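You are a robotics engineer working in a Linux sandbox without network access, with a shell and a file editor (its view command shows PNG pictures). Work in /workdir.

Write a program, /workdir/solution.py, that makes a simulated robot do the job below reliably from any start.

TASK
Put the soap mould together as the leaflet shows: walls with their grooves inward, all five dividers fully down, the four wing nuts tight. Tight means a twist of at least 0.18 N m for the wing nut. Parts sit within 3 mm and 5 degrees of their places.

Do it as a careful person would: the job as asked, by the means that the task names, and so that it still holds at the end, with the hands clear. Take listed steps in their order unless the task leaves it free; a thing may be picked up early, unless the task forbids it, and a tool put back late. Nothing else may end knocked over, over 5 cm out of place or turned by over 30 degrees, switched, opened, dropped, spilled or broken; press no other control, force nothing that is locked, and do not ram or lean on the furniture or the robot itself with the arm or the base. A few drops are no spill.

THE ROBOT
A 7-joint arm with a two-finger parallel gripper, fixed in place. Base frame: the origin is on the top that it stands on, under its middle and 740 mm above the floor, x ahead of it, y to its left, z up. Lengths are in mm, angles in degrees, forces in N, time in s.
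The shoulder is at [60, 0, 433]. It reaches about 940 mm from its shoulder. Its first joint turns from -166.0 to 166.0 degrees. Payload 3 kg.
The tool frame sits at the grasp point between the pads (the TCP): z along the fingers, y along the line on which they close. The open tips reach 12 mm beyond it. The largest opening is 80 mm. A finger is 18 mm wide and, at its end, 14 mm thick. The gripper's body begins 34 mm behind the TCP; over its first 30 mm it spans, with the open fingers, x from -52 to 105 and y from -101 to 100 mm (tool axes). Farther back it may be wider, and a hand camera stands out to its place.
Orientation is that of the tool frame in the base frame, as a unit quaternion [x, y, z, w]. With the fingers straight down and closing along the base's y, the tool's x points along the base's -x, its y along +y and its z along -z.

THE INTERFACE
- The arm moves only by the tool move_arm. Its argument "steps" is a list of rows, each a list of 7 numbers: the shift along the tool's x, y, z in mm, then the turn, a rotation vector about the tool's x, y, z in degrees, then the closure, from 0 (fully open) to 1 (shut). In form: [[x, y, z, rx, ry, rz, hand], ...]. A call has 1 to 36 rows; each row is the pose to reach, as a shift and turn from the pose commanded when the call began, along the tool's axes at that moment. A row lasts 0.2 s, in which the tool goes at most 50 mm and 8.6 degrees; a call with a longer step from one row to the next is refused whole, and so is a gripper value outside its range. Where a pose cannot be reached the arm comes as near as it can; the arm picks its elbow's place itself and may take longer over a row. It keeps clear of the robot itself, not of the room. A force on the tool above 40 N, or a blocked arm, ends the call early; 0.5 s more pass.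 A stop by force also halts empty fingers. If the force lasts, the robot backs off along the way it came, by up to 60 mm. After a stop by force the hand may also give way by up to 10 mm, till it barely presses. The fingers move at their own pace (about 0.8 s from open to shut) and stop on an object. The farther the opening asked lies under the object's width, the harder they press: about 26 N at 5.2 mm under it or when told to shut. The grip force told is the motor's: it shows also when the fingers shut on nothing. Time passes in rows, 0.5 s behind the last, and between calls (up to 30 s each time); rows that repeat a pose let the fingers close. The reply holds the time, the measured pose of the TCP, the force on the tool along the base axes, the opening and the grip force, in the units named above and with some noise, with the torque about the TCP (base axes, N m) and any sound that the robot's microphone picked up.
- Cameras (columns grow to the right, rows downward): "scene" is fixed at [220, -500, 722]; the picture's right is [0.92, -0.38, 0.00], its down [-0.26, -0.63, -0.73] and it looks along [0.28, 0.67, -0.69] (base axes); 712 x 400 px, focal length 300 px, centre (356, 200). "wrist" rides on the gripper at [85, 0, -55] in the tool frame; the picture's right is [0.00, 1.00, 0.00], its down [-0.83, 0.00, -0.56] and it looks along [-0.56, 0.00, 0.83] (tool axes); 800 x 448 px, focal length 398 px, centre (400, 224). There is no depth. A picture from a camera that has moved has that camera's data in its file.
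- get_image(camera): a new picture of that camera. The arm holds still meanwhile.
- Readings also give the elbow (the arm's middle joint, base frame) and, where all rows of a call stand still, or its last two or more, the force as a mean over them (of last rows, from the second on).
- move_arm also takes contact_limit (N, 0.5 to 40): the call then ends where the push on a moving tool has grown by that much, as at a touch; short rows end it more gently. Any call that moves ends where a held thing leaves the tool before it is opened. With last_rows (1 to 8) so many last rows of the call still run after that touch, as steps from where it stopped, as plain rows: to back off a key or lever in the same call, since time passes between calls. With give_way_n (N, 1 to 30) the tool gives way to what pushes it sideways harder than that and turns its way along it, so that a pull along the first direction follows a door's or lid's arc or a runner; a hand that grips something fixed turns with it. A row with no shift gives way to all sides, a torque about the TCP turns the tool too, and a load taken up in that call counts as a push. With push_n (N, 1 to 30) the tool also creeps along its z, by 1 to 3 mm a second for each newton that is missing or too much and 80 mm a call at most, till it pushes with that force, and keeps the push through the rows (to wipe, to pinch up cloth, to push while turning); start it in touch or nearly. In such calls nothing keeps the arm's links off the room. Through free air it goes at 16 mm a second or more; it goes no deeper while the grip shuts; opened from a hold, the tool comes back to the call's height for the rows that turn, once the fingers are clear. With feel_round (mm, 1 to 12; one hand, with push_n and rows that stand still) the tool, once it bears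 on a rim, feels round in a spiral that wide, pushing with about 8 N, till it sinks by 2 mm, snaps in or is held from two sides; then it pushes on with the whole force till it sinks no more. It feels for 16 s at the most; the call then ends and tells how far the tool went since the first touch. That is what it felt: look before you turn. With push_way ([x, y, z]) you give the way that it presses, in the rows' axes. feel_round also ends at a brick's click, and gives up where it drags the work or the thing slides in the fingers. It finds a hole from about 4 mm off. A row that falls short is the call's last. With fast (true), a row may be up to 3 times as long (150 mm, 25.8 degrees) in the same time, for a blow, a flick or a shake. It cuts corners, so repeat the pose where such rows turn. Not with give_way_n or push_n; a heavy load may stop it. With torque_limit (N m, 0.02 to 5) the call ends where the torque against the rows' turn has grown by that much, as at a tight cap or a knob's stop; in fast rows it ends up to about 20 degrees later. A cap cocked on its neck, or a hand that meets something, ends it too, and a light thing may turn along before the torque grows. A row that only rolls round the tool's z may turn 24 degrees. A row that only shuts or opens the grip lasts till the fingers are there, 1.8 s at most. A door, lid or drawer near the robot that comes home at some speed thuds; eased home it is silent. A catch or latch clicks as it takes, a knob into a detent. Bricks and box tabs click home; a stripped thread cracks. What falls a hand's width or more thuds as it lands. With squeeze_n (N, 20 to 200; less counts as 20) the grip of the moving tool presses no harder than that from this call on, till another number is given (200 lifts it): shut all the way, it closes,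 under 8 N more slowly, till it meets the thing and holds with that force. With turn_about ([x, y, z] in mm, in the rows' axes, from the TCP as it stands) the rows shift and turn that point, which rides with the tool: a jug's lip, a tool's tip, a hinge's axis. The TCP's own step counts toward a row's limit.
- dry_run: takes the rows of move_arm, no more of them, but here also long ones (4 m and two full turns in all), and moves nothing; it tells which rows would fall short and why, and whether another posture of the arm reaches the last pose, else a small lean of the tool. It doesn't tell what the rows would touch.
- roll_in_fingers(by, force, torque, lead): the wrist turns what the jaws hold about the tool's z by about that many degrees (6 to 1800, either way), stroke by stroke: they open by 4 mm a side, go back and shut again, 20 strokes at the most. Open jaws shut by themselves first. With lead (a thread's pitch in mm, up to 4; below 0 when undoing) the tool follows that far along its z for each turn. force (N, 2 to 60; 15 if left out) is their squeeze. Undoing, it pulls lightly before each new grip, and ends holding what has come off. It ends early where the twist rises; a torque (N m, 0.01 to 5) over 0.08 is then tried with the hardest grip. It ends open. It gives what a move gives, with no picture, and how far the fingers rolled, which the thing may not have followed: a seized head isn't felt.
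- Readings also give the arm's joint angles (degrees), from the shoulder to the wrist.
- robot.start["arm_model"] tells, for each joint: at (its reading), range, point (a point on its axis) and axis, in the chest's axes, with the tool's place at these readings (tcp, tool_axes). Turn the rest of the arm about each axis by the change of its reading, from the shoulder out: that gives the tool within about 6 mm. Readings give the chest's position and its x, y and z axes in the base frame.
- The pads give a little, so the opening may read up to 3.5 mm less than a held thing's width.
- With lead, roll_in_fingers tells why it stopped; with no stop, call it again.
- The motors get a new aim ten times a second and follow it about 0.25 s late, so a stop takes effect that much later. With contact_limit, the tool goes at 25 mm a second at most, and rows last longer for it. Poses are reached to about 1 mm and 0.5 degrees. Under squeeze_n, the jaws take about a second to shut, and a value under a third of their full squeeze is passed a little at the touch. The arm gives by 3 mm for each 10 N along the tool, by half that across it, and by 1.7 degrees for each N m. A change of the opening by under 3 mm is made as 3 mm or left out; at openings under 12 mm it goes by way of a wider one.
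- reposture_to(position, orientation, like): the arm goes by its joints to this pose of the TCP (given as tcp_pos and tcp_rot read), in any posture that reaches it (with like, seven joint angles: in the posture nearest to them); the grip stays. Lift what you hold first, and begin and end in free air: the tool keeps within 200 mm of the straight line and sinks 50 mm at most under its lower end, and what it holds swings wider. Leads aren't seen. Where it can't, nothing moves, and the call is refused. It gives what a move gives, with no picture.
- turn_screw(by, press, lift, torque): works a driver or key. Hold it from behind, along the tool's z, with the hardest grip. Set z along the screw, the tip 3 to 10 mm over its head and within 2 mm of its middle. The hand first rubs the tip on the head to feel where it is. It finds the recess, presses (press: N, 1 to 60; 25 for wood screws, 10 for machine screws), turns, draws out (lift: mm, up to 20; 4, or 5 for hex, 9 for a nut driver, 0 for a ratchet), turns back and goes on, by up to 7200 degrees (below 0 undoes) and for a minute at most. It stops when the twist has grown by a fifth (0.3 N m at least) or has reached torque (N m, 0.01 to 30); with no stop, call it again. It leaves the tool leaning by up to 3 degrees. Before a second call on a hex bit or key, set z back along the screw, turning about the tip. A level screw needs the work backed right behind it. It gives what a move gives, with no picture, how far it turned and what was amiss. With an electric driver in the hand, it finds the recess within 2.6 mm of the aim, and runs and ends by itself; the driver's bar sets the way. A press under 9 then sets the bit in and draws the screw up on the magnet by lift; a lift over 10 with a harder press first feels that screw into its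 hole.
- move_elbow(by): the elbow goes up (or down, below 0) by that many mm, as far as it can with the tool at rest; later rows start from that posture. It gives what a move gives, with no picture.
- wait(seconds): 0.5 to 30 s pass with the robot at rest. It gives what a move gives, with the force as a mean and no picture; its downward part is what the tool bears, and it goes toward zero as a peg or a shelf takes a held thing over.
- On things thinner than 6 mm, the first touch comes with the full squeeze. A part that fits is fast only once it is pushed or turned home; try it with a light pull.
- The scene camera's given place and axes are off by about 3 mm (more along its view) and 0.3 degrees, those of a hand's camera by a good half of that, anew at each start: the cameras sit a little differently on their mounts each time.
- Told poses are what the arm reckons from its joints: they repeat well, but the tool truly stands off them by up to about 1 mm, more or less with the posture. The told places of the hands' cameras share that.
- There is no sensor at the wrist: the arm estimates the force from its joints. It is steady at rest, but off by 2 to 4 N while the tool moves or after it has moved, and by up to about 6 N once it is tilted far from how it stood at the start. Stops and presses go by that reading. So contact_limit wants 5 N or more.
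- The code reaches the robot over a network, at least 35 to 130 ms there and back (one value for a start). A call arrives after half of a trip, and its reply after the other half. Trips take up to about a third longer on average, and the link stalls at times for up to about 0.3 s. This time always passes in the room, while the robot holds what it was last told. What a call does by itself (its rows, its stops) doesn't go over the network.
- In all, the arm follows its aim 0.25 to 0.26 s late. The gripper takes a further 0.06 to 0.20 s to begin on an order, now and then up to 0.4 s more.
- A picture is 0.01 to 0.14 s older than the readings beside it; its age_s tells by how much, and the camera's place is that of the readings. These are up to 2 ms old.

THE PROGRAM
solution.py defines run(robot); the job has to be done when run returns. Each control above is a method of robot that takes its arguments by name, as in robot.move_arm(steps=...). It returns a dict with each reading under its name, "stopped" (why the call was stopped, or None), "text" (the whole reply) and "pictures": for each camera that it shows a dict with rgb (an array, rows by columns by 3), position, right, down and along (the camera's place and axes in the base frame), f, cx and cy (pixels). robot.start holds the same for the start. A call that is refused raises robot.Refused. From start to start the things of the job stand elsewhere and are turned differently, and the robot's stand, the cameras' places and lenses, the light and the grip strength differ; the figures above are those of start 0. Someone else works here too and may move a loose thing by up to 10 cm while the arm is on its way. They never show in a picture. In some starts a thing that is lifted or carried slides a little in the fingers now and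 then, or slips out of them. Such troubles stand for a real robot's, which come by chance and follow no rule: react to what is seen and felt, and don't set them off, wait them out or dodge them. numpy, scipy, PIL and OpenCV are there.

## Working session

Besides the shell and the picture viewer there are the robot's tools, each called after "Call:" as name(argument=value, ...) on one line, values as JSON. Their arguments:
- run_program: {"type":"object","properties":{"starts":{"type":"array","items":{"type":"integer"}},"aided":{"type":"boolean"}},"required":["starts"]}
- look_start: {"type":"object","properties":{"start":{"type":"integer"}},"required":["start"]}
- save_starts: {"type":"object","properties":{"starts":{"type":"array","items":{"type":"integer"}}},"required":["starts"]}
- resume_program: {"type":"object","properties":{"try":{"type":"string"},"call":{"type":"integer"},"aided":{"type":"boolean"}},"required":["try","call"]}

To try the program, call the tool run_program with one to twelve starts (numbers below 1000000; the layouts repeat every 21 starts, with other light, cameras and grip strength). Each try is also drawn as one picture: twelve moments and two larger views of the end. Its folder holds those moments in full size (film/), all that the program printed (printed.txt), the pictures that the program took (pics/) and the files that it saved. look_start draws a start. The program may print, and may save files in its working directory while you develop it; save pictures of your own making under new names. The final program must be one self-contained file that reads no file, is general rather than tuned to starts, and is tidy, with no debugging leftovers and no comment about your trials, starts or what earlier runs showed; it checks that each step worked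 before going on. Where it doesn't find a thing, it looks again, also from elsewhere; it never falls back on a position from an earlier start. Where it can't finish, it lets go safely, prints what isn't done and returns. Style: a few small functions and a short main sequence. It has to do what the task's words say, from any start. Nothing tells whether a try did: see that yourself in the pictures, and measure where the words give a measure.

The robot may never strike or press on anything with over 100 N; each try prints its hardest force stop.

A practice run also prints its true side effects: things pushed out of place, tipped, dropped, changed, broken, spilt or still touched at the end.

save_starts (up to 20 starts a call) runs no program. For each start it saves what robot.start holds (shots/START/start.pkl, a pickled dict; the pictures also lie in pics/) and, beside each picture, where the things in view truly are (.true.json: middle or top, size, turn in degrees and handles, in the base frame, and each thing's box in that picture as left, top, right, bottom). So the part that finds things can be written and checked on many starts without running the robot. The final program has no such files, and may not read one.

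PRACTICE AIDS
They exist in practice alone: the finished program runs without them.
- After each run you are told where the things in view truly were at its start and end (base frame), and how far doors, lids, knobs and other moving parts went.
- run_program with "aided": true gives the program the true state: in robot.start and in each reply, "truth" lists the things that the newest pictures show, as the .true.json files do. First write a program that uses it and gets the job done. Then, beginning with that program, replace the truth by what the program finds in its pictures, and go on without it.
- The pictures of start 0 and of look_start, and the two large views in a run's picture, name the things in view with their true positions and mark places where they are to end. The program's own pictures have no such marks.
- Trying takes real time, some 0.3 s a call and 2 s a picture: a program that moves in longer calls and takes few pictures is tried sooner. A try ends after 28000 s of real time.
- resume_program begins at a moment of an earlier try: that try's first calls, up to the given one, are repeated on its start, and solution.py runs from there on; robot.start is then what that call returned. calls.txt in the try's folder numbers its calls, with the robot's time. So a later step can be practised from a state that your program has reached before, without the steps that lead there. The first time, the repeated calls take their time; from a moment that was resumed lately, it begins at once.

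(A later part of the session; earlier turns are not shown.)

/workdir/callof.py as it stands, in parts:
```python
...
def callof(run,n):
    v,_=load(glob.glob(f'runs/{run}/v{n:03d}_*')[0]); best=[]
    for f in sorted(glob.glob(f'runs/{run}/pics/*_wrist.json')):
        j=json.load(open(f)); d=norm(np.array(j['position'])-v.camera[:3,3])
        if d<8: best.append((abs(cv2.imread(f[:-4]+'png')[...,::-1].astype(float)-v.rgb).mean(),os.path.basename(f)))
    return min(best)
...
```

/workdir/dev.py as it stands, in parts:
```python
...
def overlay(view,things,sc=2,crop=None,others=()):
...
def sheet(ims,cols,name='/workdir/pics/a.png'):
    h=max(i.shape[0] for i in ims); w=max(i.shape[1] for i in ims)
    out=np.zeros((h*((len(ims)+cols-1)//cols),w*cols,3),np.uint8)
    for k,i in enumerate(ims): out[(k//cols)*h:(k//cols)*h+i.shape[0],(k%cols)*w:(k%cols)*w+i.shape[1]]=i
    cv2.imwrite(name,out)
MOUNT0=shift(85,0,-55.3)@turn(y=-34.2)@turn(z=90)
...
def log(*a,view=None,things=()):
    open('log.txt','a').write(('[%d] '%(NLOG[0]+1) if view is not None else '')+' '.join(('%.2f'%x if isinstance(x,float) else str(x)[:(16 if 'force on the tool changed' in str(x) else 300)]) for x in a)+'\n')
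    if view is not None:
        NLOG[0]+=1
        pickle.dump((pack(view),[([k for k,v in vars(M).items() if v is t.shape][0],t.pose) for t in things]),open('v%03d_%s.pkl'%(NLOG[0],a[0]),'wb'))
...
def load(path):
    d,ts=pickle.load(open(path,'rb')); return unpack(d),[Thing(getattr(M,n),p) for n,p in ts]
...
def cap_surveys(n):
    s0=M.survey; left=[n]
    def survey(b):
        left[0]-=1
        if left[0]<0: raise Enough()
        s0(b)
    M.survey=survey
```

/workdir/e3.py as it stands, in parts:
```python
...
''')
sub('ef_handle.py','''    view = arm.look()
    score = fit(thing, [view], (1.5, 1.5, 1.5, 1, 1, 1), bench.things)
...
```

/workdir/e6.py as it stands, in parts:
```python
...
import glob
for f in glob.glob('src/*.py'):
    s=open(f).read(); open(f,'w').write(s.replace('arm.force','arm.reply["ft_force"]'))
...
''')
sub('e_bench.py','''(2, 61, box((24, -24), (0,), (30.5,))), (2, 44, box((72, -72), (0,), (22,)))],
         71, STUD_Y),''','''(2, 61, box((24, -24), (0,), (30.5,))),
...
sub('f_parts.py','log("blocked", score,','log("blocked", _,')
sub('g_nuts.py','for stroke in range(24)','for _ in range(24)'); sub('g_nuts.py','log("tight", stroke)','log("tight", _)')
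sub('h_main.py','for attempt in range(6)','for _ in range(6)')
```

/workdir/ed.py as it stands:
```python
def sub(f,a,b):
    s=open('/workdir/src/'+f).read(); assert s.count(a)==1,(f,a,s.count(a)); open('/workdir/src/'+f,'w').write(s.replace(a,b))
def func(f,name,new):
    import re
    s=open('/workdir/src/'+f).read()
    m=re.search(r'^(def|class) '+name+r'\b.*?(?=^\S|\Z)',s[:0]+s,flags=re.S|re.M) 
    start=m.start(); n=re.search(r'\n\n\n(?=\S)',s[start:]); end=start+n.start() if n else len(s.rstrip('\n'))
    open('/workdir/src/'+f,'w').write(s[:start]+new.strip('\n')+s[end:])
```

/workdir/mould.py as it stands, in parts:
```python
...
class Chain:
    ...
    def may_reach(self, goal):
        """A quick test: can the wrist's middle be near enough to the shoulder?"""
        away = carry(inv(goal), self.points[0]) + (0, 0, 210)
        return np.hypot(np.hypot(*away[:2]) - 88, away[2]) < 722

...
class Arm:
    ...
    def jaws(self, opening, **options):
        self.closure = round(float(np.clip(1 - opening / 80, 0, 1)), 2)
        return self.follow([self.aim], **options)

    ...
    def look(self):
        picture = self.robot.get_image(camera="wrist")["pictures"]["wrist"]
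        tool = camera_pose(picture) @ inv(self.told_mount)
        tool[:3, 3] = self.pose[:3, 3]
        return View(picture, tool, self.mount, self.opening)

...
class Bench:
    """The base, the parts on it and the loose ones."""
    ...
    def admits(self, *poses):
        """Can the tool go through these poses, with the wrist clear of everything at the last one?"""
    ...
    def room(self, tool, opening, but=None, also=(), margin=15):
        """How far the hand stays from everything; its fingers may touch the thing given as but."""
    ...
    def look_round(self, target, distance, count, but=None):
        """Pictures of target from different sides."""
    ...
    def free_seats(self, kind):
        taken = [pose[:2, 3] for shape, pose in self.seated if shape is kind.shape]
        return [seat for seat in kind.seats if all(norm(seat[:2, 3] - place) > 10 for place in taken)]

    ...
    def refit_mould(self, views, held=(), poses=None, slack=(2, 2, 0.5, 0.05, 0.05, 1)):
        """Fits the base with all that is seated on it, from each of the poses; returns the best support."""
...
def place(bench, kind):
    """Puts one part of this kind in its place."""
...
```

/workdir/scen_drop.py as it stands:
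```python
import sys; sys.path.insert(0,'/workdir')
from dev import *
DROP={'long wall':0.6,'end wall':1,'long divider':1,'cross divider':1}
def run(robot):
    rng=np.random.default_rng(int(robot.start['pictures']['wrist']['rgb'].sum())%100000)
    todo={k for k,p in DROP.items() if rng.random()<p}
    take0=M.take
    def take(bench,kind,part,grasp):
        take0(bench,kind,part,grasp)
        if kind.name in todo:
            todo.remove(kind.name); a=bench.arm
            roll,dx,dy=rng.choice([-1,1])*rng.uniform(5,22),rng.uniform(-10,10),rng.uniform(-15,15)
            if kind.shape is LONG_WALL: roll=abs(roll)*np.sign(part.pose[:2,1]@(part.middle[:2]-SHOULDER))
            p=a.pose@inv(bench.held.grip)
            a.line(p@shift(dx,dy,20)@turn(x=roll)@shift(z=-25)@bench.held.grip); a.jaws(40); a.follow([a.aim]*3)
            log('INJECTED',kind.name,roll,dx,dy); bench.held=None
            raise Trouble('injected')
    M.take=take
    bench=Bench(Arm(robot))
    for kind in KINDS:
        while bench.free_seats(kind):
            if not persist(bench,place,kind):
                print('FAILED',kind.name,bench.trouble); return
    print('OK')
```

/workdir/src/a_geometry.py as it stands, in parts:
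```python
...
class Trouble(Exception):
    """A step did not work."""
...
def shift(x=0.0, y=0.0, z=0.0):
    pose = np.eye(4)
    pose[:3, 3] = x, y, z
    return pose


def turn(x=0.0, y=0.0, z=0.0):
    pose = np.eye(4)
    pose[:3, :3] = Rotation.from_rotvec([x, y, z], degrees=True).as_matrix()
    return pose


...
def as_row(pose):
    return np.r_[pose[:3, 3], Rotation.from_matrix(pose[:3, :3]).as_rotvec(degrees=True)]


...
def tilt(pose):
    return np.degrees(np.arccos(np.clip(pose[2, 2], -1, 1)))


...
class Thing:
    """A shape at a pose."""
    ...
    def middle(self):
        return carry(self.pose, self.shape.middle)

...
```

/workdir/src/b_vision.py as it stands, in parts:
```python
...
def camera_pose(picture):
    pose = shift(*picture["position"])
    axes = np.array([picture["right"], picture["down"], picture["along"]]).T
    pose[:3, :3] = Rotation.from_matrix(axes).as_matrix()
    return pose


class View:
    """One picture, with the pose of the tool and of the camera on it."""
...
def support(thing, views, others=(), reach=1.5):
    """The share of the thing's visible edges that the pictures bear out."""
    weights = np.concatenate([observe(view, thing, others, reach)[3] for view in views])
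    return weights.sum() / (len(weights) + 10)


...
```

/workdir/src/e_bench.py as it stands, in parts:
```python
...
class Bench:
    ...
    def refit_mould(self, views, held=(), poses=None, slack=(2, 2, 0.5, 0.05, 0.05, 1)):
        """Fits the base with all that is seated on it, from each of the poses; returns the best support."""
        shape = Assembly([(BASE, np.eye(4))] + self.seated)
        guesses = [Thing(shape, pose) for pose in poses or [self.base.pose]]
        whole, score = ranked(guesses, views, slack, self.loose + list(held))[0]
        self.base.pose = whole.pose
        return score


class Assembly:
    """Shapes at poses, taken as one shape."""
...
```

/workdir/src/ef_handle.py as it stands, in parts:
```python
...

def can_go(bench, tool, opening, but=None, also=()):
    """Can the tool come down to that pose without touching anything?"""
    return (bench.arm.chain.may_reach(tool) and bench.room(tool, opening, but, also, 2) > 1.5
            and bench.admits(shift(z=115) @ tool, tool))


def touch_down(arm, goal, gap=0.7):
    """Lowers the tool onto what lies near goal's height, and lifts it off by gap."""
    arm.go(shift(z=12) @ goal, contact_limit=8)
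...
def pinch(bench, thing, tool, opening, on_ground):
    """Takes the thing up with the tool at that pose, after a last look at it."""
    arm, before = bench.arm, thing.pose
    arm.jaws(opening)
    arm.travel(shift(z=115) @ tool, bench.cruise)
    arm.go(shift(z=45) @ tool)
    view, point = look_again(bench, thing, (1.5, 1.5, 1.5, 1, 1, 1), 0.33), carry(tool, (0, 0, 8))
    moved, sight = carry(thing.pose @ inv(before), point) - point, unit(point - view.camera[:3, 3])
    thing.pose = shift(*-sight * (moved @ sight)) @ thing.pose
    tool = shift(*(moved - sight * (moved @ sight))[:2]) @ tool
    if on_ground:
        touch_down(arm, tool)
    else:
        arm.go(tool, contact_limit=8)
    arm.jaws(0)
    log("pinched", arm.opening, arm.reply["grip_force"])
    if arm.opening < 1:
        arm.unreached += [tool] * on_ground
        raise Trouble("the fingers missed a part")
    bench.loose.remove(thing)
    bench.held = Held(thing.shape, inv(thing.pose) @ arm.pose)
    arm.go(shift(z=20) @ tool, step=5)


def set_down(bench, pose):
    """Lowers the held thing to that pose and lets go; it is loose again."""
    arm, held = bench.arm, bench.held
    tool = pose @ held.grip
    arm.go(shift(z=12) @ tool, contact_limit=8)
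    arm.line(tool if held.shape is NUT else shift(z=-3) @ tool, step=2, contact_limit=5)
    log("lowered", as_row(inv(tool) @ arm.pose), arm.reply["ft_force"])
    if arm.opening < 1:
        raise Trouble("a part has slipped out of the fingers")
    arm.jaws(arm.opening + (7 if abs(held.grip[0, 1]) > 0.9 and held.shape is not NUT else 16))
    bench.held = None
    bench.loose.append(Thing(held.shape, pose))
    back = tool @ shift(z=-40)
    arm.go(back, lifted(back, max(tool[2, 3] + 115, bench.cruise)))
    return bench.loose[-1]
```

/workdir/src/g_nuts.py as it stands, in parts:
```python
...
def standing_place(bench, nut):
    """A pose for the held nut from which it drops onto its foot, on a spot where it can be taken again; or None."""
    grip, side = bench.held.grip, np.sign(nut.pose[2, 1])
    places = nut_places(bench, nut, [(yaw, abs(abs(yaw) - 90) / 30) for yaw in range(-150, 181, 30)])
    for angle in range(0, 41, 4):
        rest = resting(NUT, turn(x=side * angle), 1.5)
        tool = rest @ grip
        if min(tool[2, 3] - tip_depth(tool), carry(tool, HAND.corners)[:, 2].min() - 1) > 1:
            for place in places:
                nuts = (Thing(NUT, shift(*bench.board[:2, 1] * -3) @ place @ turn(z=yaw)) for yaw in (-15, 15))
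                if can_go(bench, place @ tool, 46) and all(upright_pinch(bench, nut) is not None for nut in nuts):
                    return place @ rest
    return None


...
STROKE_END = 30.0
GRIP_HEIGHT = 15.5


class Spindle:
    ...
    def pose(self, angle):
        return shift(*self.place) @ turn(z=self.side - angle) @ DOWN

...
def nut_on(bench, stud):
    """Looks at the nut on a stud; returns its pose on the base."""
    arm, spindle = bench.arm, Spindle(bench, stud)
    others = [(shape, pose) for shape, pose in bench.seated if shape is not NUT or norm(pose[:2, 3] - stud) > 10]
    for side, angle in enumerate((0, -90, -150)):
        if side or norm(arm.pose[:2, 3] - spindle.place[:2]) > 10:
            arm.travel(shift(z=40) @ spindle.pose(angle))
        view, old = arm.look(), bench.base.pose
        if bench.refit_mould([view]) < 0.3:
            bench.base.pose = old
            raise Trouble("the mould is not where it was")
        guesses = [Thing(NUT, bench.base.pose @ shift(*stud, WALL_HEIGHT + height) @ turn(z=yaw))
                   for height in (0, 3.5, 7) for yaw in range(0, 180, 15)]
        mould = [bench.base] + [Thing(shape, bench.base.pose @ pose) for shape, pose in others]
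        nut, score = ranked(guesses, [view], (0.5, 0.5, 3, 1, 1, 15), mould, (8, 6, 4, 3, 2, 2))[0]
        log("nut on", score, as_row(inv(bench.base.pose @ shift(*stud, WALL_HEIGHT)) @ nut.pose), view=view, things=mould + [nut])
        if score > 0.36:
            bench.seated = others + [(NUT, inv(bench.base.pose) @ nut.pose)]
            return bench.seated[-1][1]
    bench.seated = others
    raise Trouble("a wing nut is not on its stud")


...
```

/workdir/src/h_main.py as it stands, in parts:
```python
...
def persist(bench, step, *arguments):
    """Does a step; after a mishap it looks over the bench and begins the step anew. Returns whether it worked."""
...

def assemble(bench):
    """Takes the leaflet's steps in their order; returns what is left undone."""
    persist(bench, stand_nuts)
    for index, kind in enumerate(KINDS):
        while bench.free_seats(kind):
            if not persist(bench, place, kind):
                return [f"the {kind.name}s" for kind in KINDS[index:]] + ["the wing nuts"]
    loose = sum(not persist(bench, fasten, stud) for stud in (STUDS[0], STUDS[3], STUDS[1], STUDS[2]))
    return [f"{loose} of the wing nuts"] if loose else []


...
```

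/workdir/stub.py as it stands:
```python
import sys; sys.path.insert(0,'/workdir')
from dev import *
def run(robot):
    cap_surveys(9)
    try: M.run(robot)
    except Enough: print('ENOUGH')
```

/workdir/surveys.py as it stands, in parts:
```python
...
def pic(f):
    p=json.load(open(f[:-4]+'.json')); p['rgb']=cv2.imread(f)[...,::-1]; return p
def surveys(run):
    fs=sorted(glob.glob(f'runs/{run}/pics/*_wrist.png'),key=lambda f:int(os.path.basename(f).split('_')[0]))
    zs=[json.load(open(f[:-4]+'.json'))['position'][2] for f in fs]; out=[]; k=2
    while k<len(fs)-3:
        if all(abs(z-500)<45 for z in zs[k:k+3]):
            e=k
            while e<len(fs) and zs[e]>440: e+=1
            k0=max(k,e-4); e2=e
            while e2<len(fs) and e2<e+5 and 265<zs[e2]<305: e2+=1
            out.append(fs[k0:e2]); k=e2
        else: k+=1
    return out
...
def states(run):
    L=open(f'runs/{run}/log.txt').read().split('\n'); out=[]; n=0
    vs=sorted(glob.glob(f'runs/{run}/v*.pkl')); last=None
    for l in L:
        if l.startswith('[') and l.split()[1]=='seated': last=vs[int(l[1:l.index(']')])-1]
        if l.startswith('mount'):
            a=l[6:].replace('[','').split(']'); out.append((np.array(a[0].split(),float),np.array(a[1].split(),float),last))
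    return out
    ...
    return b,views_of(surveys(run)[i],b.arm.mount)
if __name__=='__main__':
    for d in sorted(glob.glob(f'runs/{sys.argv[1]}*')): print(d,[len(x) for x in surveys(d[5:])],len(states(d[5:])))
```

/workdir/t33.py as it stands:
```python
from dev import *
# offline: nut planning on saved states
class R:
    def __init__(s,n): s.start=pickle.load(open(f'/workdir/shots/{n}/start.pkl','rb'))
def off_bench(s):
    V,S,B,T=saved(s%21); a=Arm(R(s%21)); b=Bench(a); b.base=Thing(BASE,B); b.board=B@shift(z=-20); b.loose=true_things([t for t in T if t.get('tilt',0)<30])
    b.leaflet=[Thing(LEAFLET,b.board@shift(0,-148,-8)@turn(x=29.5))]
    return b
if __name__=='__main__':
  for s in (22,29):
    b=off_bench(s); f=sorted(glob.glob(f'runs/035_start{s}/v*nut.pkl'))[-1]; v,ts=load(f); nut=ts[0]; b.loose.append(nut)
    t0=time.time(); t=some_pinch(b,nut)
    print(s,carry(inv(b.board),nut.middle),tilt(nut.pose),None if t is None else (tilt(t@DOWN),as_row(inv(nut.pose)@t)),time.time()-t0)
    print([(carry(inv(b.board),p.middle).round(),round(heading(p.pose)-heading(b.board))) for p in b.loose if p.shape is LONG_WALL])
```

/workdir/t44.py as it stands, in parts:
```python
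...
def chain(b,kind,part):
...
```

```bash
cd /workdir; cat > e7.py <<'EOF'
from ed import *
func('ef_handle.py','can_go','''
def can_go(bench, tool, opening, but=None, also=()):
    """Can the tool come down to that pose without touching anything?"""
    heights = range(0, 76 if tilt(tool @ DOWN) > 5 else 1, 15)
    return (bench.arm.chain.may_reach(tool)
            and all(bench.room(shift(z=height) @ tool, opening, but, also, 2) > 1.5 for height in heights)
            and bench.admits(shift(z=115) @ tool, tool))
''')
sub('ef_handle.py','''    if on_ground:
        touch_down(arm, tool)
    else:
        arm.go(tool, contact_limit=8)
    arm.jaws(0)
    log("pinched", arm.opening, arm.reply["grip_force"])
    if arm.opening < 1:
        arm.unreached += [tool] * on_ground
        raise Trouble("the fingers missed a part")
''','''    arm.shunned.append(tool)
    if on_ground:
        touch_down(arm, tool)
    else:
        arm.go(tool, contact_limit=8)
    arm.jaws(0)
    log("pinched", arm.opening, arm.reply["grip_force"])
    if arm.opening < 1:
        raise Trouble("the fingers missed a part")
    arm.shunned.pop()
''')
sub('ef_handle.py','''after a last look at it."""''','''after a last look at it; a pose that fails is shunned."""''')
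sub('ef_handle.py','''    back = tool @ shift(z=-40)
''','''    back = shift(z=20) @ tool if held.shape is NUT else tool @ shift(z=-40)
''')
import glob
for f in glob.glob('src/*.py'):
    s=open(f).read(); open(f,'w').write(s.replace('unreached','shunned'))
sub('g_nuts.py','''            for place in places:
                nuts = (Thing(NUT, shift(*bench.board[:2, 1] * -3) @ place @ turn(z=yaw)) for yaw in (-15, 15))
''','''            for place in places:
                nuts = (Thing(NUT, shift(*bench.board[:2, 1] * -3) @ place @ turn(z=yaw)) for yaw in (0, -15, 15))
''')
sub('g_nuts.py','''for yaw in range(-150, 181, 30)])
    for angle in range(0, 41, 4):''','''for yaw in range(-150, 181, 30)])
    places = [place for place in places if tilt(nut.pose) > 12 or norm(place[:2, 3] - nut.middle[:2]) > 40]
    for angle in range(0, 41, 4):''')
EOF
python e7.py; cat > t56.py <<'EOF'
from surveys import *
def cases(run):
    L=open(f'runs/{run}/log.txt').read().split('\n'); last=None; out=[]
    calls=[l.split() for l in open(f'runs/{run}/calls.txt').read().split('\n') if l[:1].strip().isdigit() or l.strip()[:1].isdigit()]
    mount=None
    for l in L:
        if l.startswith('[') and l.split()[1:3]==['nut','on']: last=glob.glob(f'runs/{run}/v{int(l[1:l.index("]")]):03d}_*')[0]
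        if 'the mould is not where it was' in l:
            t=float(l.split('was ')[1].split()[0]); n=max(int(c[0]) for c in calls if c[-1]=='get_image' and float(c[1])<=t+.2)
            out.append((last,n))
    return out
if __name__=='__main__':
  ims=[]
  for run in ('047_start51','047_start50','047_start49','047_start52'):
    last,n=cases(run)[-1]; v0,ts=load(last)
    fs=sorted(glob.glob(f'runs/{run}/pics/*_wrist.png'),key=lambda f:int(os.path.basename(f).split('_')[0]))
    print(run,last,n,len(fs),os.path.basename(fs[-1]))
EOF
python t56.py; grep -h "nut on" runs/047_start51/log.txt runs/047_start50/log.txt | cut -c1-90
```

```text
047_start51 runs/047_start51/v077_nut on.pkl 641 175 989_wrist.png
047_start50 runs/047_start50/v077_nut on.pkl 506 124 879_wrist.png
047_start49 runs/047_start49/v091_nut on.pkl 644 124 896_wrist.png
047_start52 runs/047_start52/v092_nut on.pkl 650 139 926_wrist.png
[77] nut on 0.66 [  0.05  -0.32   5.95   0.36  -0.46 105.17]
[82] nut on 0.69 [ -0.54  -0.14   5.84  -0.1   -0.55 100.74]
[83] nut on 0.56 [-0.72  0.67  0.13  0.17 -0.05 46.6 ]
[88] nut on 0.71 [-1.59  0.23  6.7  -0.47 -0.13 91.  ]
[89] nut on 0.60 [-0.67  0.93  0.36 -0.02 -0.33 35.15]
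[96] nut on 0.71 [ -0.58   0.04   5.06  -0.35  -0.26 117.7 ]
[97] nut on 0.54 [-0.84  0.48 -0.49  1.79  1.08 58.61]
[77] nut on 0.70 [ -1.29  -0.16   6.69   0.38  -0.63 105.78]
[78] nut on 0.56 [-0.64 -0.04  0.47  0.37 -0.45 51.36]
[79] nut on 0.47 [-0.38  0.14  0.31  0.86 -0.27 41.09]
[86] nut on 0.70 [ -0.85   0.21   5.33  -0.5   -0.48 103.51]
[87] nut on 0.62 [-0.67  0.   -0.11  0.31 -0.23 49.08]
[92] nut on 0.72 [-0.9   0.1   5.96 -0.47 -0.28 94.87]
[93] nut on 0.57 [-1.04  0.17 -0.07  0.31 -0.31 41.7 ]
[98] nut on 0.71 [ -0.7   -0.11   6.1   -0.3   -0.34 121.37]
[99] nut on 0.58 [-0.52 -0.06  0.46  0.27 -0.03 61.67]
```

```bash
cd /workdir; cat > t56.py <<'EOF'
from surveys import *
def cases(run):
    L=open(f'runs/{run}/log.txt').read().split('\n'); last=None; out=[]
    fs=sorted(glob.glob(f'runs/{run}/pics/*_wrist.json'),key=lambda f:int(os.path.basename(f).split('_')[0]))
    P=np.array([(camera_pose(json.load(open(f)))@inv(MOUNT0))[:3,3] for f in fs])
    for l in L:
        if l.startswith('[') and l.split()[1:3]==['nut','on']: last=glob.glob(f'runs/{run}/v{int(l[1:l.index("]")]):03d}_*')[0]
        if 'the mould is not where it was' in l:
            p=np.array(l[l.index('[')+1:l.index(']')].split(),float); f=fs[np.argmin(norm(P-p,axis=1))]
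            v0,ts=load(last); q=pic(f[:-5]+'.png'); tool=camera_pose(q)@inv(MOUNT0); tool[:3,3]=p
            out.append((View(q,tool,v0.mount,float(l.split()[-1])),ts))
    return out
if __name__=='__main__':
  ims=[]
  for run,i in (('047_start51',0),('047_start51',1),('047_start50',0),('047_start49',0),('047_start52',0),('047_start52',1)):
    v,ts=cases(run)[i]; b=Bench(None); b.base=ts[0]; b.seated=[(t.shape,inv(ts[0].pose)@t.pose) for t in ts[1:]]; old=b.base.pose
    s=b.refit_mould([v]); r=as_row(inv(old)@b.base.pose)
    im=overlay(v,b.mould,1)
    b.base.pose=old; s2=b.refit_mould([v],poses=[old@shift(x,y)@turn(z=a) for x in (-3,0,3) for y in (-3,0,3) for a in (-1,0,1)])
    print(run,'%.2f'%s,r,'%.2f'%s2,as_row(inv(old)@b.base.pose)); ims.append(im)
  sheet(ims[1:3],2)
EOF
python t56.py
```

```text
047_start51 0.26 [ 0.18  0.3   0.92 -0.03 -0.06 -0.35] 0.32 [ 0.75  0.19  0.5   0.13  0.18 -0.68]
047_start51 0.28 [ 0.22  0.23  1.43  0.11 -0.07 -0.27] 0.36 [ 0.64  0.81  0.81  0.01 -0.02 -0.75]
047_start50 0.14 [ 0.38 -0.45  0.2  -0.03  0.    0.06] 0.40 [ 1.79  5.23  0.27 -0.02 -0.09 -2.1 ]
047_start49 0.09 [-0.78 -0.63  0.41 -0.01 -0.04  0.29] 0.44 [ 2.24 -2.1   0.45 -0.14 -0.09  0.04]
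047_start52 0.13 [ 0.41 -1.19  0.42 -0.03  0.    0.89] 0.45 [ 2.3   4.23  0.31  0.04 -0.   -1.14]
047_start52 0.21 [ 0.6   1.1  -0.14  0.16  0.04  0.14] 0.46 [ 3.4   1.42 -0.21 -0.    0.   -0.3 ]
```

View /workdir/pics/a.png

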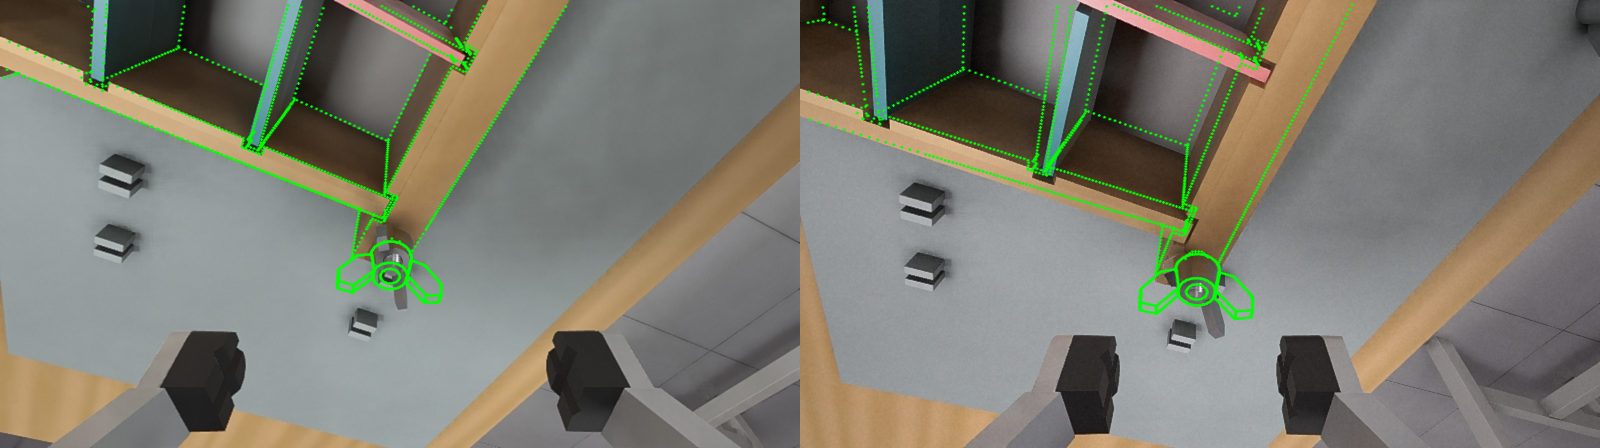

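```bash
cd /workdir; cat > e8.py <<'EOF'
from ed import *
sub('e_bench.py','''        """Fits the base with all that is seated on it, from each of the poses; returns the best support."""
        shape = Assembly([(BASE, np.eye(4))] + self.seated)''','''        """Fits the base with its walls and dividers, from each of the poses; returns the best support."""
        shape = Assembly([(BASE, np.eye(4))] + [member for member in self.seated if member[0] is not NUT])''')
sub('g_nuts.py','''        if bench.refit_mould([view]) < 0.3:''','''        poses = [old @ shift(*stud) @ shift(x, y) @ turn(z=yaw) @ inv(shift(*stud)) for x, y, yaw in NUDGES]
        if bench.refit_mould([view], poses=poses) < 0.26:''')
sub('g_nuts.py','''GRIP_HEIGHT = 15.5
''','''GRIP_HEIGHT = 15.5
NUDGES = box((0, -2.5, 2.5), (0, -2.5, 2.5), (0, -1.5))  # how screwing may have shifted and turned the mould
''')
EOF
python e8.py; cat > t57.py <<'EOF'
from t56 import *
for run,i in (('047_start51',0),('047_start51',1),('047_start50',0),('047_start49',0),('047_start52',0),('047_start52',1),('047_start53',0),('047_start59',0)):
    v,ts=cases(run)[i]; b=Bench(None); b.base=ts[0]; b.seated=[(t.shape,inv(ts[0].pose)@t.pose) for t in ts[1:]]; old=b.base.pose
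    stud=b.seated[-1][1][:2,3]; t0=time.time()
    s=b.refit_mould([v],poses=[old @ shift(*stud) @ shift(x, y) @ turn(z=yaw) @ inv(shift(*stud)) for x, y, yaw in NUDGES]); r=as_row(inv(old@shift(*stud))@b.base.pose@shift(*stud)); t1=time.time()
    w=[]
    for d in ((20,0),(0,15),(-30,30),(50,-10)):
        w.append(b.refit_mould([v],poses=[old@shift(*d)@shift(x,y) for x,y,_ in NUDGES[::2]]))
    print(run,'%.2f'%s,r,'%.1fs'%(t1-t0),'wrong',np.array(w))
EOF
python t57.py; sed -n '119,135p' runs/047_start55/log.txt | cut -c1-120 | grep -v found;  sed -n '204,209p' runs/047_start55/log.txt | cut -c1-120; grep "nut on" runs/047_start55/log.txt | cut -c1-80
```

```text
047_start51 0.49 [ 1.84 -1.63 -0.26  0.18  0.06 -0.55] 7.4s wrong [0.17 0.24 0.07 0.16]
047_start51 0.49 [ 1.81 -0.28  0.31  0.01 -0.06 -0.7 ] 7.1s wrong [0.15 0.29 0.05 0.14]
047_start50 0.55 [ 4.38  1.08  0.51  0.01 -0.08 -2.11] 8.3s wrong [0.19 0.19 0.05 0.08]
047_start49 0.59 [ 2.27 -2.04  0.79 -0.14 -0.09  0.01] 8.2s wrong [0.24 0.31 0.12 0.14]
047_start52 0.61 [ 3.71  2.05  0.33  0.02 -0.   -1.1 ] 7.6s wrong [0.21 0.27 0.05 0.12]
047_start52 0.61 [ 3.11  1.93 -0.25  0.03  0.01 -0.25] 6.1s wrong [0.26 0.34 0.15 0.16]
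047_start53 0.62 [ 3.6  -0.25 -0.48 -0.03  0.06 -2.35] 8.7s wrong [0.14 0.13 0.03 0.09]
047_start59 0.62 [ 1.97  0.04  0.74  0.19 -0.06 -2.93] 8.1s wrong [0.11 0.11 0.08 0.1 ]
[52] held 0.84 [-0.45  0.02  0.61  0.    0.15  0.13] False
[53] mould 0.64 [ 0.2   0.06 -0.24  0.03  0.03 -0.03]
down 0 stopped in row 1 [ 0.08  0.6   0.1   0.04  0.   -0.04] [-1.1, 0.1, 2.0]
[54] seated 0.88 [ 0.26 -0.2   4.15  0.    0.47  0.02] 4.69
TROUBLE place the cross divider is not down in its place 625.50 [499.8 194.9 160.1] 15.00
follow 0.61 [501.57 194.51  29.03  -0.05   0.1   -0.24]
mount [-0.23 -2.6   1.94 -0.09 -0.07  0.11] [500.88 195.08  28.    -0.06  -0.01  -0.02]
places cross divider 81 0 [array([ 6.,  6., 48.])]
[55] close
[56] close
[57] close
[58] close
fits [(0.77, 0.51, 0, 6.0, -1.0, 52.0), (0.31, 0.44, 173, 6.0, -4.0, 45.0), (0.21, 0.33, 20, 4.0, -18.0, 59.0), (0.13, 0
[59] fallen cross divider 0 [ 6. -1. 52.]
speck 0.68 [ 96.76 185.22   4.88] 0.13
[95] nut on 0.63 [-1.05  0.35 -0.44  0.1  -0.17 42.35]
[96] nut 0.66 (array([1.08, 0.5 , 0.51]), np.float64(0.1477171217208949), np.float64(0.0008658105151519632))
[97] again 0.12 [ 0.85  0.87  0.2  -0.03 -1.32 -1.12]
[98] again 0.14 [ 0.9   0.84 -2.63 -1.24 -1.98 -1.57]
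TROUBLE fasten a part is not where it was 1461.50 [248.4 365.4  69. ] 45.10
follow 0.61 [503.5  195.92  28.93  -0.13  -0.08  -0.41]
[80] nut on 0.73 [ -1.83  -0.1    7.43   0.13  -0.81 106.06]
[81] nut on 0.56 [-1.29  0.1   0.56  0.81 -0.38 46.68]
[88] nut on 0.72 [ -0.99   0.1    5.58  -0.43  -0.25 100.27]
[89] nut on 0.63 [-0.63 -0.17 -0.02  0.15 -0.23 43.41]
[94] nut on 0.74 [-0.81  0.55  5.87 -0.43 -0.05 92.2 ]
[95] nut on 0.63 [-1.05  0.35 -0.44  0.1  -0.17 42.35]
[105] nut on 0.72 [ -1.25   0.06   6.23  -0.38  -0.26 118.15]
[106] nut on 0.48 [-0.99  0.06  0.01  2.46  1.65 70.13]
```

```bash
cd /workdir; cat > e9.py <<'EOF'
from ed import *
sub('g_nuts.py','''        if bench.refit_mould([view], poses=poses) < 0.26:''','''        if bench.refit_mould([view]) < 0.52 and bench.refit_mould([view], poses=poses) < 0.36:''')
EOF
python e9.py; python build.py; cp tidy.py solution.py; sed -i 's/cap_surveys(9)/cap_surveys(12)/' stub.py; cp -r src src_048
```

```text
1938 lines; over 125: []
```

Call:
run_program(starts=[60,61])

```text
start 60: the program ran to its end; ended at 2102 s after 1043 calls; force stops 0; side effects: none; picture: runs/048_start60/film.png
truly, at the start (base frame, mm): long wall middle [881.0, 240.0, 31.0], turned -96.0 degrees; end wall middle [295.0, 213.0, 31.0], turned 180.0 degrees; long wall middle [806.0, 250.0, 31.0], turned -87.0 degrees; end wall middle [295.0, 165.0, 31.0], turned 180.0 degrees; long divider middle [768.0, 275.0, 39.0], turned -90.0 degrees; long divider middle [723.0, 275.0, 39.0], turned -90.0 degrees; cross divider middle [295.0, 261.0, 39.0], turned 180.0 degrees; cross divider middle [295.0, 306.0, 39.0], turned 180.0 degrees; cross divider middle [295.0, 351.0, 39.0], turned 180.0 degrees; wing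 nut middle [395.0, 467.0, 10.0], turned 126.0 degrees; wing nut middle [394.0, 351.0, 14.0], turned -60.0 degrees; wing nut middle [629.0, 422.0, 13.0], turned -10.0 degrees; wing nut middle [529.0, 451.0, 13.0], turned 155.0 degrees; mould base middle [550.0, 245.0, 48.0], turned 180.0 degrees; soap mould board middle [550.0, 300.0, 10.0], turned 180.0 degrees; leaflet middle [540.0, -60.0, 133.0], turned -166.0 degrees
truly, at the end (base frame, mm): long wall middle [557.0, 320.0, 50.0], turned 178.0 degrees; end wall middle [653.0, 245.0, 51.0], turned 88.0 degrees; long wall middle [552.0, 176.0, 50.0], turned -2.0 degrees; end wall middle [456.0, 251.0, 51.0], turned -92.0 degrees; long divider middle [555.0, 269.0, 59.0], turned 178.0 degrees; long divider middle [554.0, 226.0, 59.0], turned 178.0 degrees; cross divider middle [602.0, 246.0, 59.0], turned -92.0 degrees; cross divider middle [507.0, 249.0, 59.0], turned -92.0 degrees; wing nut middle [439.0, 177.0, 81.0], turned 24.0 degrees; wing nut middle [668.0, 318.0, 81.0], turned -162.0 degrees; wing nut middle [444.0, 325.0, 81.0], turned 29.0 degrees; soap mould board middle [551.0, 300.0, 10.0], turned 180.0 degrees; mould base middle [553.0, 248.0, 48.0], turned 178.0 degrees; leaflet middle [540.0, -60.0, 133.0], turned -166.0 degrees
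The mould is together.

start 61: the program ran to its end; ended at 1582 s after 767 calls; force stops 0; side effects: none; picture: runs/048_start61/film.png
truly, at the start (base frame, mm): long wall middle [919.0, -12.0, 30.0], turned -116.0 degrees; end wall middle [295.0, -87.0, 31.0], turned 180.0 degrees; long wall middle [820.0, -25.0, 31.0], turned -90.0 degrees; end wall middle [295.0, -135.0, 31.0], turned 180.0 degrees; long divider middle [768.0, -25.0, 39.0], turned -90.0 degrees; long divider middle [723.0, -25.0, 39.0], turned -90.0 degrees; cross divider middle [295.0, -39.0, 39.0], turned 180.0 degrees; cross divider middle [295.0, 6.0, 39.0], turned 180.0 degrees; cross divider middle [295.0, 51.0, 39.0], turned 180.0 degrees; wing nut middle [615.0, 116.0, 14.0], turned 115.0 degrees; wing nut middle [711.0, 132.0, 14.0], turned 172.0 degrees; wing nut middle [543.0, 160.0, 12.0], turned -93.0 degrees; wing nut middle [529.0, 66.0, 13.0], turned -140.0 degrees; leaflet middle [503.0, -338.0, 133.0], turned -177.0 degrees; mould base middle [550.0, -55.0, 48.0], turned 180.0 degrees; soap mould board middle [550.0, 0.0, 10.0], turned 180.0 degrees
truly, at the end (base frame, mm): long wall middle [555.0, 14.0, 50.0], turned 177.0 degrees; end wall middle [650.0, -62.0, 51.0], turned 87.0 degrees; long wall middle [547.0, -129.0, 50.0], turned -3.0 degrees; end wall middle [453.0, -53.0, 51.0], turned -93.0 degrees; long divider middle [553.0, -36.0, 59.0], turned 177.0 degrees; long divider middle [551.0, -79.0, 59.0], turned 177.0 degrees; cross divider middle [552.0, -57.0, 59.0], turned -93.0 degrees; cross divider middle [600.0, -60.0, 59.0], turned -93.0 degrees; cross divider middle [504.0, -55.0, 59.0], turned -93.0 degrees; wing nut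 middle [666.0, 11.0, 81.0], turned -178.0 degrees; wing nut middle [659.0, -137.0, 81.0], turned -15.0 degrees; wing nut middle [435.0, -125.0, 81.0], turned 156.0 degrees; wing nut middle [443.0, 22.0, 81.0], turned 21.0 degrees; soap mould board middle [551.0, 0.0, 10.0], turned 180.0 degrees; mould base middle [551.0, -57.0, 48.0], turned 177.0 degrees; leaflet middle [503.0, -338.0, 133.0], turned -177.0 degrees
The mould is together.
```

```bash
cd /workdir; python - <<'EOF'
import cv2
im=cv2.imread('runs/048_start60/film.png'); print(im.shape)
h=im.shape[0]; cv2.imwrite('pics/a.png',cv2.resize(im[int(h*.58):],None,fx=.8,fy=.8,interpolation=cv2.INTER_AREA))
EOF
```

```text
(1000, 1280, 3)
```

View /workdir/pics/a.png

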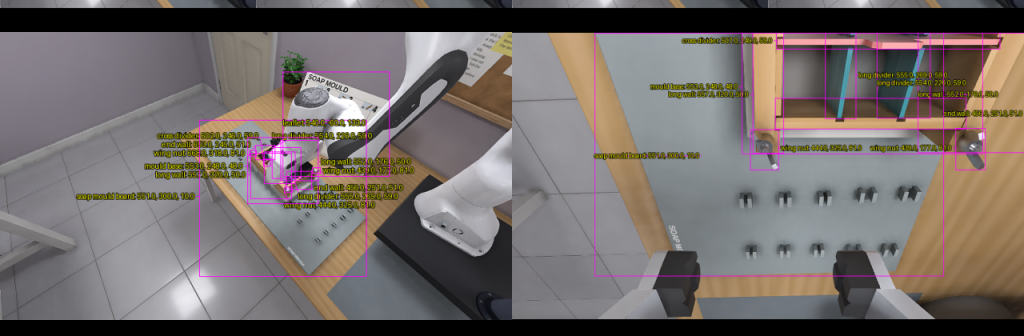

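```bash
cd /workdir; cat > e10.py <<'EOF'
from ed import *
sub('h_main.py','''def assemble(bench):''','''def look_over(bench):
    """Checks from above that all parts still sit in their places."""
    views = bench.look_round(bench.base.middle, 340, 2)
    bench.refit_mould(views)
    scores = [support(part, views, bench.mould, 3) for part in bench.mould]
    log("final", np.array(scores))
    if min(scores) < 0.15:
        raise Trouble("a part is no longer in its place")


def assemble(bench):''')
sub('h_main.py','''    return [f"{loose} of the wing nuts"] if loose else []''','''    if loose:
        return [f"{loose} of the wing nuts"]
    return [] if persist(bench, look_over) else ["the last check"]''')
sub('h_main.py','''    scores = [support(part, views, bench.mould, 3) for part in bench.mould]''','''    parts = bench.mould
    scores = [support(part, views, parts, 3) for part in parts]''')
EOF
python e10.py; python - <<'EOF'
s=open('/workdir/scen_drop.py').read()
s=s.replace('''    for kind in KINDS:
        while bench.free_seats(kind):
            if not persist(bench,place,kind):
                print('FAILED',kind.name,bench.trouble); return
''','''    cap_surveys(10)
    try:
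        for kind in KINDS:
            while bench.free_seats(kind):
                if not persist(bench,place,kind):
                    print('FAILED',kind.name,bench.trouble); return
        look_over(bench)
    except Enough: print('ENOUGH'); return
''')
open('/workdir/scen_drop.py','w').write(s)
EOF
python -c "import dev"; cp scen_drop.py solution.py
```

```text
(no output)
```

Call:
run_program(starts=[0,8,4,10,13,17])

```text
start 0: the program ran to its end; ended at 1352 s after 603 calls; force stops 1, the hardest at 77 N; side effects: none; picture: runs/049_start0/film.png
truly, at the start (base frame, mm): long wall middle [874.0, -16.0, 29.0], turned 123.0 degrees; end wall middle [245.0, -137.0, 31.0], turned -180.0 degrees; long wall middle [770.0, -75.0, 31.0], turned -90.0 degrees; end wall middle [245.0, -185.0, 31.0], turned -180.0 degrees; long divider middle [718.0, -75.0, 39.0], turned -90.0 degrees; long divider middle [673.0, -75.0, 39.0], turned -90.0 degrees; cross divider middle [245.0, -89.0, 39.0], turned 180.0 degrees; cross divider middle [245.0, -44.0, 39.0], turned -180.0 degrees; cross divider middle [245.0, 1.0, 39.0], turned -180.0 degrees; wing nut middle [402.0, 22.0, 14.0], turned 172.0 degrees; wing nut middle [365.0, 58.0, 13.0], turned -124.0 degrees; wing nut middle [595.0, 63.0, 13.0], turned -171.0 degrees; soap mould board middle [500.0, -50.0, 10.0], turned -180.0 degrees; mould base middle [500.0, -105.0, 48.0], turned -180.0 degrees
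truly, at the end (base frame, mm): long wall middle [500.0, -33.0, 51.0], turned -180.0 degrees; end wall middle [401.0, -106.0, 51.0], turned -90.0 degrees; long wall middle [501.0, -177.0, 51.0], turned 0.0 degrees; end wall middle [599.0, -105.0, 51.0], turned 90.0 degrees; long divider middle [500.0, -84.0, 59.0], turned -180.0 degrees; long divider middle [501.0, -127.0, 59.0], turned -180.0 degrees; cross divider middle [501.0, -106.0, 59.0], turned -90.0 degrees; cross divider middle [549.0, -105.0, 59.0], turned -90.0 degrees; cross divider middle [453.0, -105.0, 59.0], turned -90.0 degrees; wing nut middle [403.0, 21.0, 14.0], turned 172.0 degrees; wing nut middle [365.0, 58.0, 13.0], turned -124.0 degrees; wing nut middle [595.0, 63.0, 14.0], turned -178.0 degrees; mould base middle [500.0, -105.0, 48.0], turned -180.0 degrees; soap mould board middle [500.0, -50.0, 10.0], turned -180.0 degrees
OK

start 8: the program ran to its end; ended at 944 s after 381 calls; force stops 0; side effects: none; picture: runs/049_start8/film.png
truly, at the start (base frame, mm): long wall middle [853.0, 245.0, 31.0], turned 104.0 degrees; end wall middle [245.0, 163.0, 31.0], turned 180.0 degrees; long wall middle [770.0, 225.0, 31.0], turned -90.0 degrees; end wall middle [245.0, 115.0, 31.0], turned 180.0 degrees; long divider middle [718.0, 225.0, 39.0], turned -90.0 degrees; long divider middle [673.0, 225.0, 39.0], turned -90.0 degrees; cross divider middle [245.0, 211.0, 39.0], turned 180.0 degrees; cross divider middle [245.0, 256.0, 39.0], turned -180.0 degrees; cross divider middle [245.0, 301.0, 39.0], turned -180.0 degrees; wing nut middle [397.0, 369.0, 14.0], turned -162.0 degrees; wing nut middle [600.0, 319.0, 14.0], turned 161.0 degrees; wing nut middle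 [386.0, 323.0, 13.0], turned 32.0 degrees; wing nut middle [517.0, 391.0, 13.0], turned -177.0 degrees
truly, at the end (base frame, mm): long wall middle [500.0, 123.0, 51.0], turned 0.0 degrees; end wall middle [299.0, 192.0, 26.0], turned -178.0 degrees; long wall middle [501.0, 267.0, 51.0], turned 0.0 degrees; end wall middle [599.0, 195.0, 51.0], turned 90.0 degrees; long divider middle [716.0, 225.0, 39.0], turned -90.0 degrees; long divider middle [673.0, 225.0, 39.0], turned -90.0 degrees; cross divider middle [245.0, 213.0, 39.0], turned -180.0 degrees; cross divider middle [245.0, 256.0, 39.0], turned -180.0 degrees; cross divider middle [245.0, 301.0, 39.0], turned -180.0 degrees; wing nut middle [396.0, 369.0, 14.0], turned -162.0 degrees; wing nut middle [601.0, 319.0, 14.0], turned 161.0 degrees; wing nut middle [386.0, 323.0, 13.0], turned 32.0 degrees; wing nut middle [517.0, 391.0, 13.0], turned -177.0 degrees; mould base middle [500.0, 195.0, 48.0], turned 180.0 degrees; soap mould board middle [500.0, 250.0, 10.0], turned -180.0 degrees; leaflet middle [507.0, -79.0, 133.0], turned 170.0 degrees
FAILED end wall a end wall is missing or cannot be gripped

start 4: the program ran to its end; ended at 1554 s after 650 calls; force stops 0; side effects: none; picture: runs/049_start4/film.png
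truly, at the start (base frame, mm): long wall middle [699.0, 568.0, 31.0], turned -23.0 degrees; end wall middle [341.0, 76.0, 31.0], turned -135.0 degrees; long wall middle [668.0, 491.0, 31.0], turned -45.0 degrees; end wall middle [375.0, 42.0, 31.0], turned -135.0 degrees; long divider middle [632.0, 455.0, 39.0], turned -45.0 degrees; long divider middle [600.0, 423.0, 39.0], turned -45.0 degrees; cross divider middle [307.0, 110.0, 39.0], turned -135.0 degrees; cross divider middle [275.0, 142.0, 39.0], turned -135.0 degrees; cross divider middle [243.0, 174.0, 39.0], turned -135.0 degrees; wing nut middle [518.0, 552.0, 14.0], turned 110.0 degrees; wing nut middle [424.0, 451.0, 14.0], turned -58.0 degrees; wing nut middle [332.0, 300.0, 13.0], turned 60.0 degrees; wing nut middle [373.0, 421.0, 13.0], turned 17.0 degrees; soap mould board middle [460.0, 318.0, 10.0], turned -135.0 degrees; mould base middle [499.0, 279.0, 48.0], turned -135.0 degrees
truly, at the end (base frame, mm): long wall middle [448.0, 331.0, 51.0], turned -135.0 degrees; end wall middle [430.0, 210.0, 51.0], turned -45.0 degrees; long wall middle [550.0, 229.0, 51.0], turned 45.0 degrees; end wall middle [569.0, 350.0, 51.0], turned 135.0 degrees; long divider middle [484.0, 295.0, 59.0], turned -135.0 degrees; long divider middle [515.0, 265.0, 59.0], turned -135.0 degrees; cross divider middle [349.0, 405.0, 17.0], turned 22.0 degrees; cross divider middle [499.0, 280.0, 59.0], turned -45.0 degrees; cross divider middle [533.0, 315.0, 59.0], turned -45.0 degrees; wing nut middle [517.0, 553.0, 14.0], turned 111.0 degrees; wing nut middle [424.0, 450.0, 14.0], turned -58.0 degrees; wing nut middle [332.0, 300.0, 13.0], turned 60.0 degrees; wing nut middle [371.0, 428.0, 14.0], turned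 -8.0 degrees; soap mould board middle [460.0, 318.0, 10.0], turned -135.0 degrees; mould base middle [499.0, 279.0, 48.0], turned -135.0 degrees
ENOUGH

start 10: the program ran to its end; ended at 1128 s after 475 calls; force stops 5, the hardest at 190 N; side effects: mould side1 is still touched; picture: runs/049_start10/film.png
truly, at the start (base frame, mm): long wall middle [850.0, 244.0, 31.0], turned -84.0 degrees; end wall middle [245.0, 163.0, 31.0], turned 180.0 degrees; long wall middle [770.0, 225.0, 31.0], turned -90.0 degrees; end wall middle [245.0, 115.0, 31.0], turned 180.0 degrees; long divider middle [718.0, 225.0, 39.0], turned -90.0 degrees; long divider middle [673.0, 225.0, 39.0], turned -90.0 degrees; cross divider middle [245.0, 211.0, 39.0], turned 180.0 degrees; cross divider middle [245.0, 256.0, 39.0], turned -180.0 degrees; cross divider middle [245.0, 301.0, 39.0], turned -180.0 degrees; wing nut middle [463.0, 400.0, 14.0], turned 2.0 degrees; wing nut middle [485.0, 312.0, 14.0], turned 11.0 degrees; wing nut middle [627.0, 380.0, 13.0], turned -46.0 degrees; wing nut middle [563.0, 402.0, 13.0], turned -166.0 degrees; leaflet middle [479.0, -141.0, 133.0], turned 173.0 degrees; mould base middle [500.0, 195.0, 48.0], turned 180.0 degrees; soap mould board middle [500.0, 250.0, 10.0], turned -180.0 degrees
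truly, at the end (base frame, mm): long wall middle [501.0, 267.0, 51.0], turned 180.0 degrees; end wall middle [439.0, 333.0, 74.0], turned 0.0 degrees; long wall middle [501.0, 125.0, 50.0], turned 0.0 degrees; end wall middle [599.0, 196.0, 51.0], turned 90.0 degrees; long divider middle [718.0, 225.0, 39.0], turned -90.0 degrees; long divider middle [673.0, 226.0, 39.0], turned -90.0 degrees; cross divider middle [244.0, 213.0, 39.0], turned 180.0 degrees; cross divider middle [245.0, 257.0, 39.0], turned 180.0 degrees; cross divider middle [245.0, 302.0, 39.0], turned 180.0 degrees; wing nut middle [464.0, 401.0, 14.0], turned 2.0 degrees; wing nut middle [628.0, 383.0, 14.0], turned -44.0 degrees; wing nut middle [564.0, 403.0, 13.0], turned -166.0 degrees; mould base middle [501.0, 196.0, 48.0], turned 180.0 degrees; soap mould board middle [500.0, 251.0, 10.0], turned 180.0 degrees; leaflet middle [479.0, -141.0, 133.0], turned 173.0 degrees
FAILED end wall the arm was stopped: stopped in row 3: the force on the tool passed its limit at 164 N (the readings are from after the stop); the commanded pose is now the measured one

start 13: the program ran to its end; ended at 1475 s after 548 calls; force stops 0; side effects: none; picture: runs/049_start13/film.png
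truly, at the start (base frame, mm): long wall middle [857.0, 196.0, 31.0], turned -73.0 degrees; end wall middle [245.0, 163.0, 31.0], turned 180.0 degrees; long wall middle [770.0, 225.0, 31.0], turned -90.0 degrees; end wall middle [245.0, 115.0, 31.0], turned 180.0 degrees; long divider middle [718.0, 225.0, 39.0], turned -90.0 degrees; long divider middle [673.0, 225.0, 39.0], turned -90.0 degrees; cross divider middle [245.0, 211.0, 39.0], turned 180.0 degrees; cross divider middle [245.0, 256.0, 39.0], turned -180.0 degrees; cross divider middle [245.0, 301.0, 39.0], turned -180.0 degrees; wing nut middle [528.0, 344.0, 14.0], turned -94.0 degrees; wing nut middle [402.0, 388.0, 14.0], turned 80.0 degrees; wing nut middle [579.0, 397.0, 13.0], turned -43.0 degrees; wing nut middle [526.0, 392.0, 13.0], turned 177.0 degrees; soap mould board middle [500.0, 250.0, 10.0], turned -180.0 degrees; mould base middle [500.0, 195.0, 48.0], turned 180.0 degrees
truly, at the end (base frame, mm): long wall middle [501.0, 124.0, 51.0], turned 0.0 degrees; end wall middle [257.0, 192.0, 26.0], turned -180.0 degrees; long wall middle [501.0, 267.0, 51.0], turned 0.0 degrees; end wall middle [600.0, 195.0, 51.0], turned 90.0 degrees; long divider middle [718.0, 225.0, 39.0], turned -90.0 degrees; long divider middle [673.0, 225.0, 39.0], turned -90.0 degrees; cross divider middle [245.0, 213.0, 39.0], turned -180.0 degrees; cross divider middle [245.0, 256.0, 39.0], turned 180.0 degrees; cross divider middle [245.0, 301.0, 39.0], turned -180.0 degrees; wing nut middle [528.0, 345.0, 14.0], turned -94.0 degrees; wing nut middle [401.0, 387.0, 14.0], turned 80.0 degrees; wing nut middle [579.0, 397.0, 13.0], turned -43.0 degrees; wing nut middle [526.0, 392.0, 13.0], turned 177.0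 degrees; mould base middle [501.0, 196.0, 48.0], turned 180.0 degrees; soap mould board middle [500.0, 250.0, 10.0], turned -180.0 degrees
ENOUGH

start 17: the program ran to its end; ended at 1720 s after 684 calls; force stops 0; side effects: none; picture: runs/049_start17/film.png
truly, at the start (base frame, mm): long wall middle [899.0, 172.0, 31.0], turned 91.0 degrees; end wall middle [295.0, 113.0, 31.0], turned 180.0 degrees; long wall middle [820.0, 175.0, 31.0], turned -90.0 degrees; end wall middle [295.0, 65.0, 31.0], turned 180.0 degrees; long divider middle [768.0, 175.0, 39.0], turned -90.0 degrees; long divider middle [723.0, 175.0, 39.0], turned -90.0 degrees; cross divider middle [295.0, 161.0, 39.0], turned 180.0 degrees; cross divider middle [295.0, 206.0, 39.0], turned -180.0 degrees; cross divider middle [295.0, 251.0, 39.0], turned -180.0 degrees; wing nut middle [494.0, 289.0, 14.0], turned -55.0 degrees; wing nut middle [513.0, 356.0, 12.0], turned -106.0 degrees; wing nut middle [461.0, 355.0, 13.0], turned -56.0 degrees; wing nut middle [693.0, 300.0, 13.0], turned 88.0 degrees
truly, at the end (base frame, mm): long wall middle [551.0, 73.0, 51.0], turned 0.0 degrees; end wall middle [452.0, 146.0, 51.0], turned -90.0 degrees; long wall middle [550.0, 217.0, 51.0], turned -180.0 degrees; end wall middle [649.0, 146.0, 51.0], turned 90.0 degrees; long divider middle [551.0, 167.0, 59.0], turned -180.0 degrees; long divider middle [551.0, 124.0, 59.0], turned -180.0 degrees; cross divider middle [327.0, 208.0, 21.0], turned 178.0 degrees; cross divider middle [599.0, 146.0, 59.0], turned -90.0 degrees; cross divider middle [551.0, 145.0, 59.0], turned -90.0 degrees; wing nut middle [494.0, 290.0, 14.0], turned -55.0 degrees; wing nut middle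 [513.0, 356.0, 12.0], turned -106.0 degrees; wing nut middle [460.0, 356.0, 12.0], turned -61.0 degrees; wing nut middle [693.0, 300.0, 13.0], turned 88.0 degrees; soap mould board middle [550.0, 200.0, 10.0], turned 180.0 degrees; mould base middle [549.0, 145.0, 48.0], turned -180.0 degrees
ENOUGH
```

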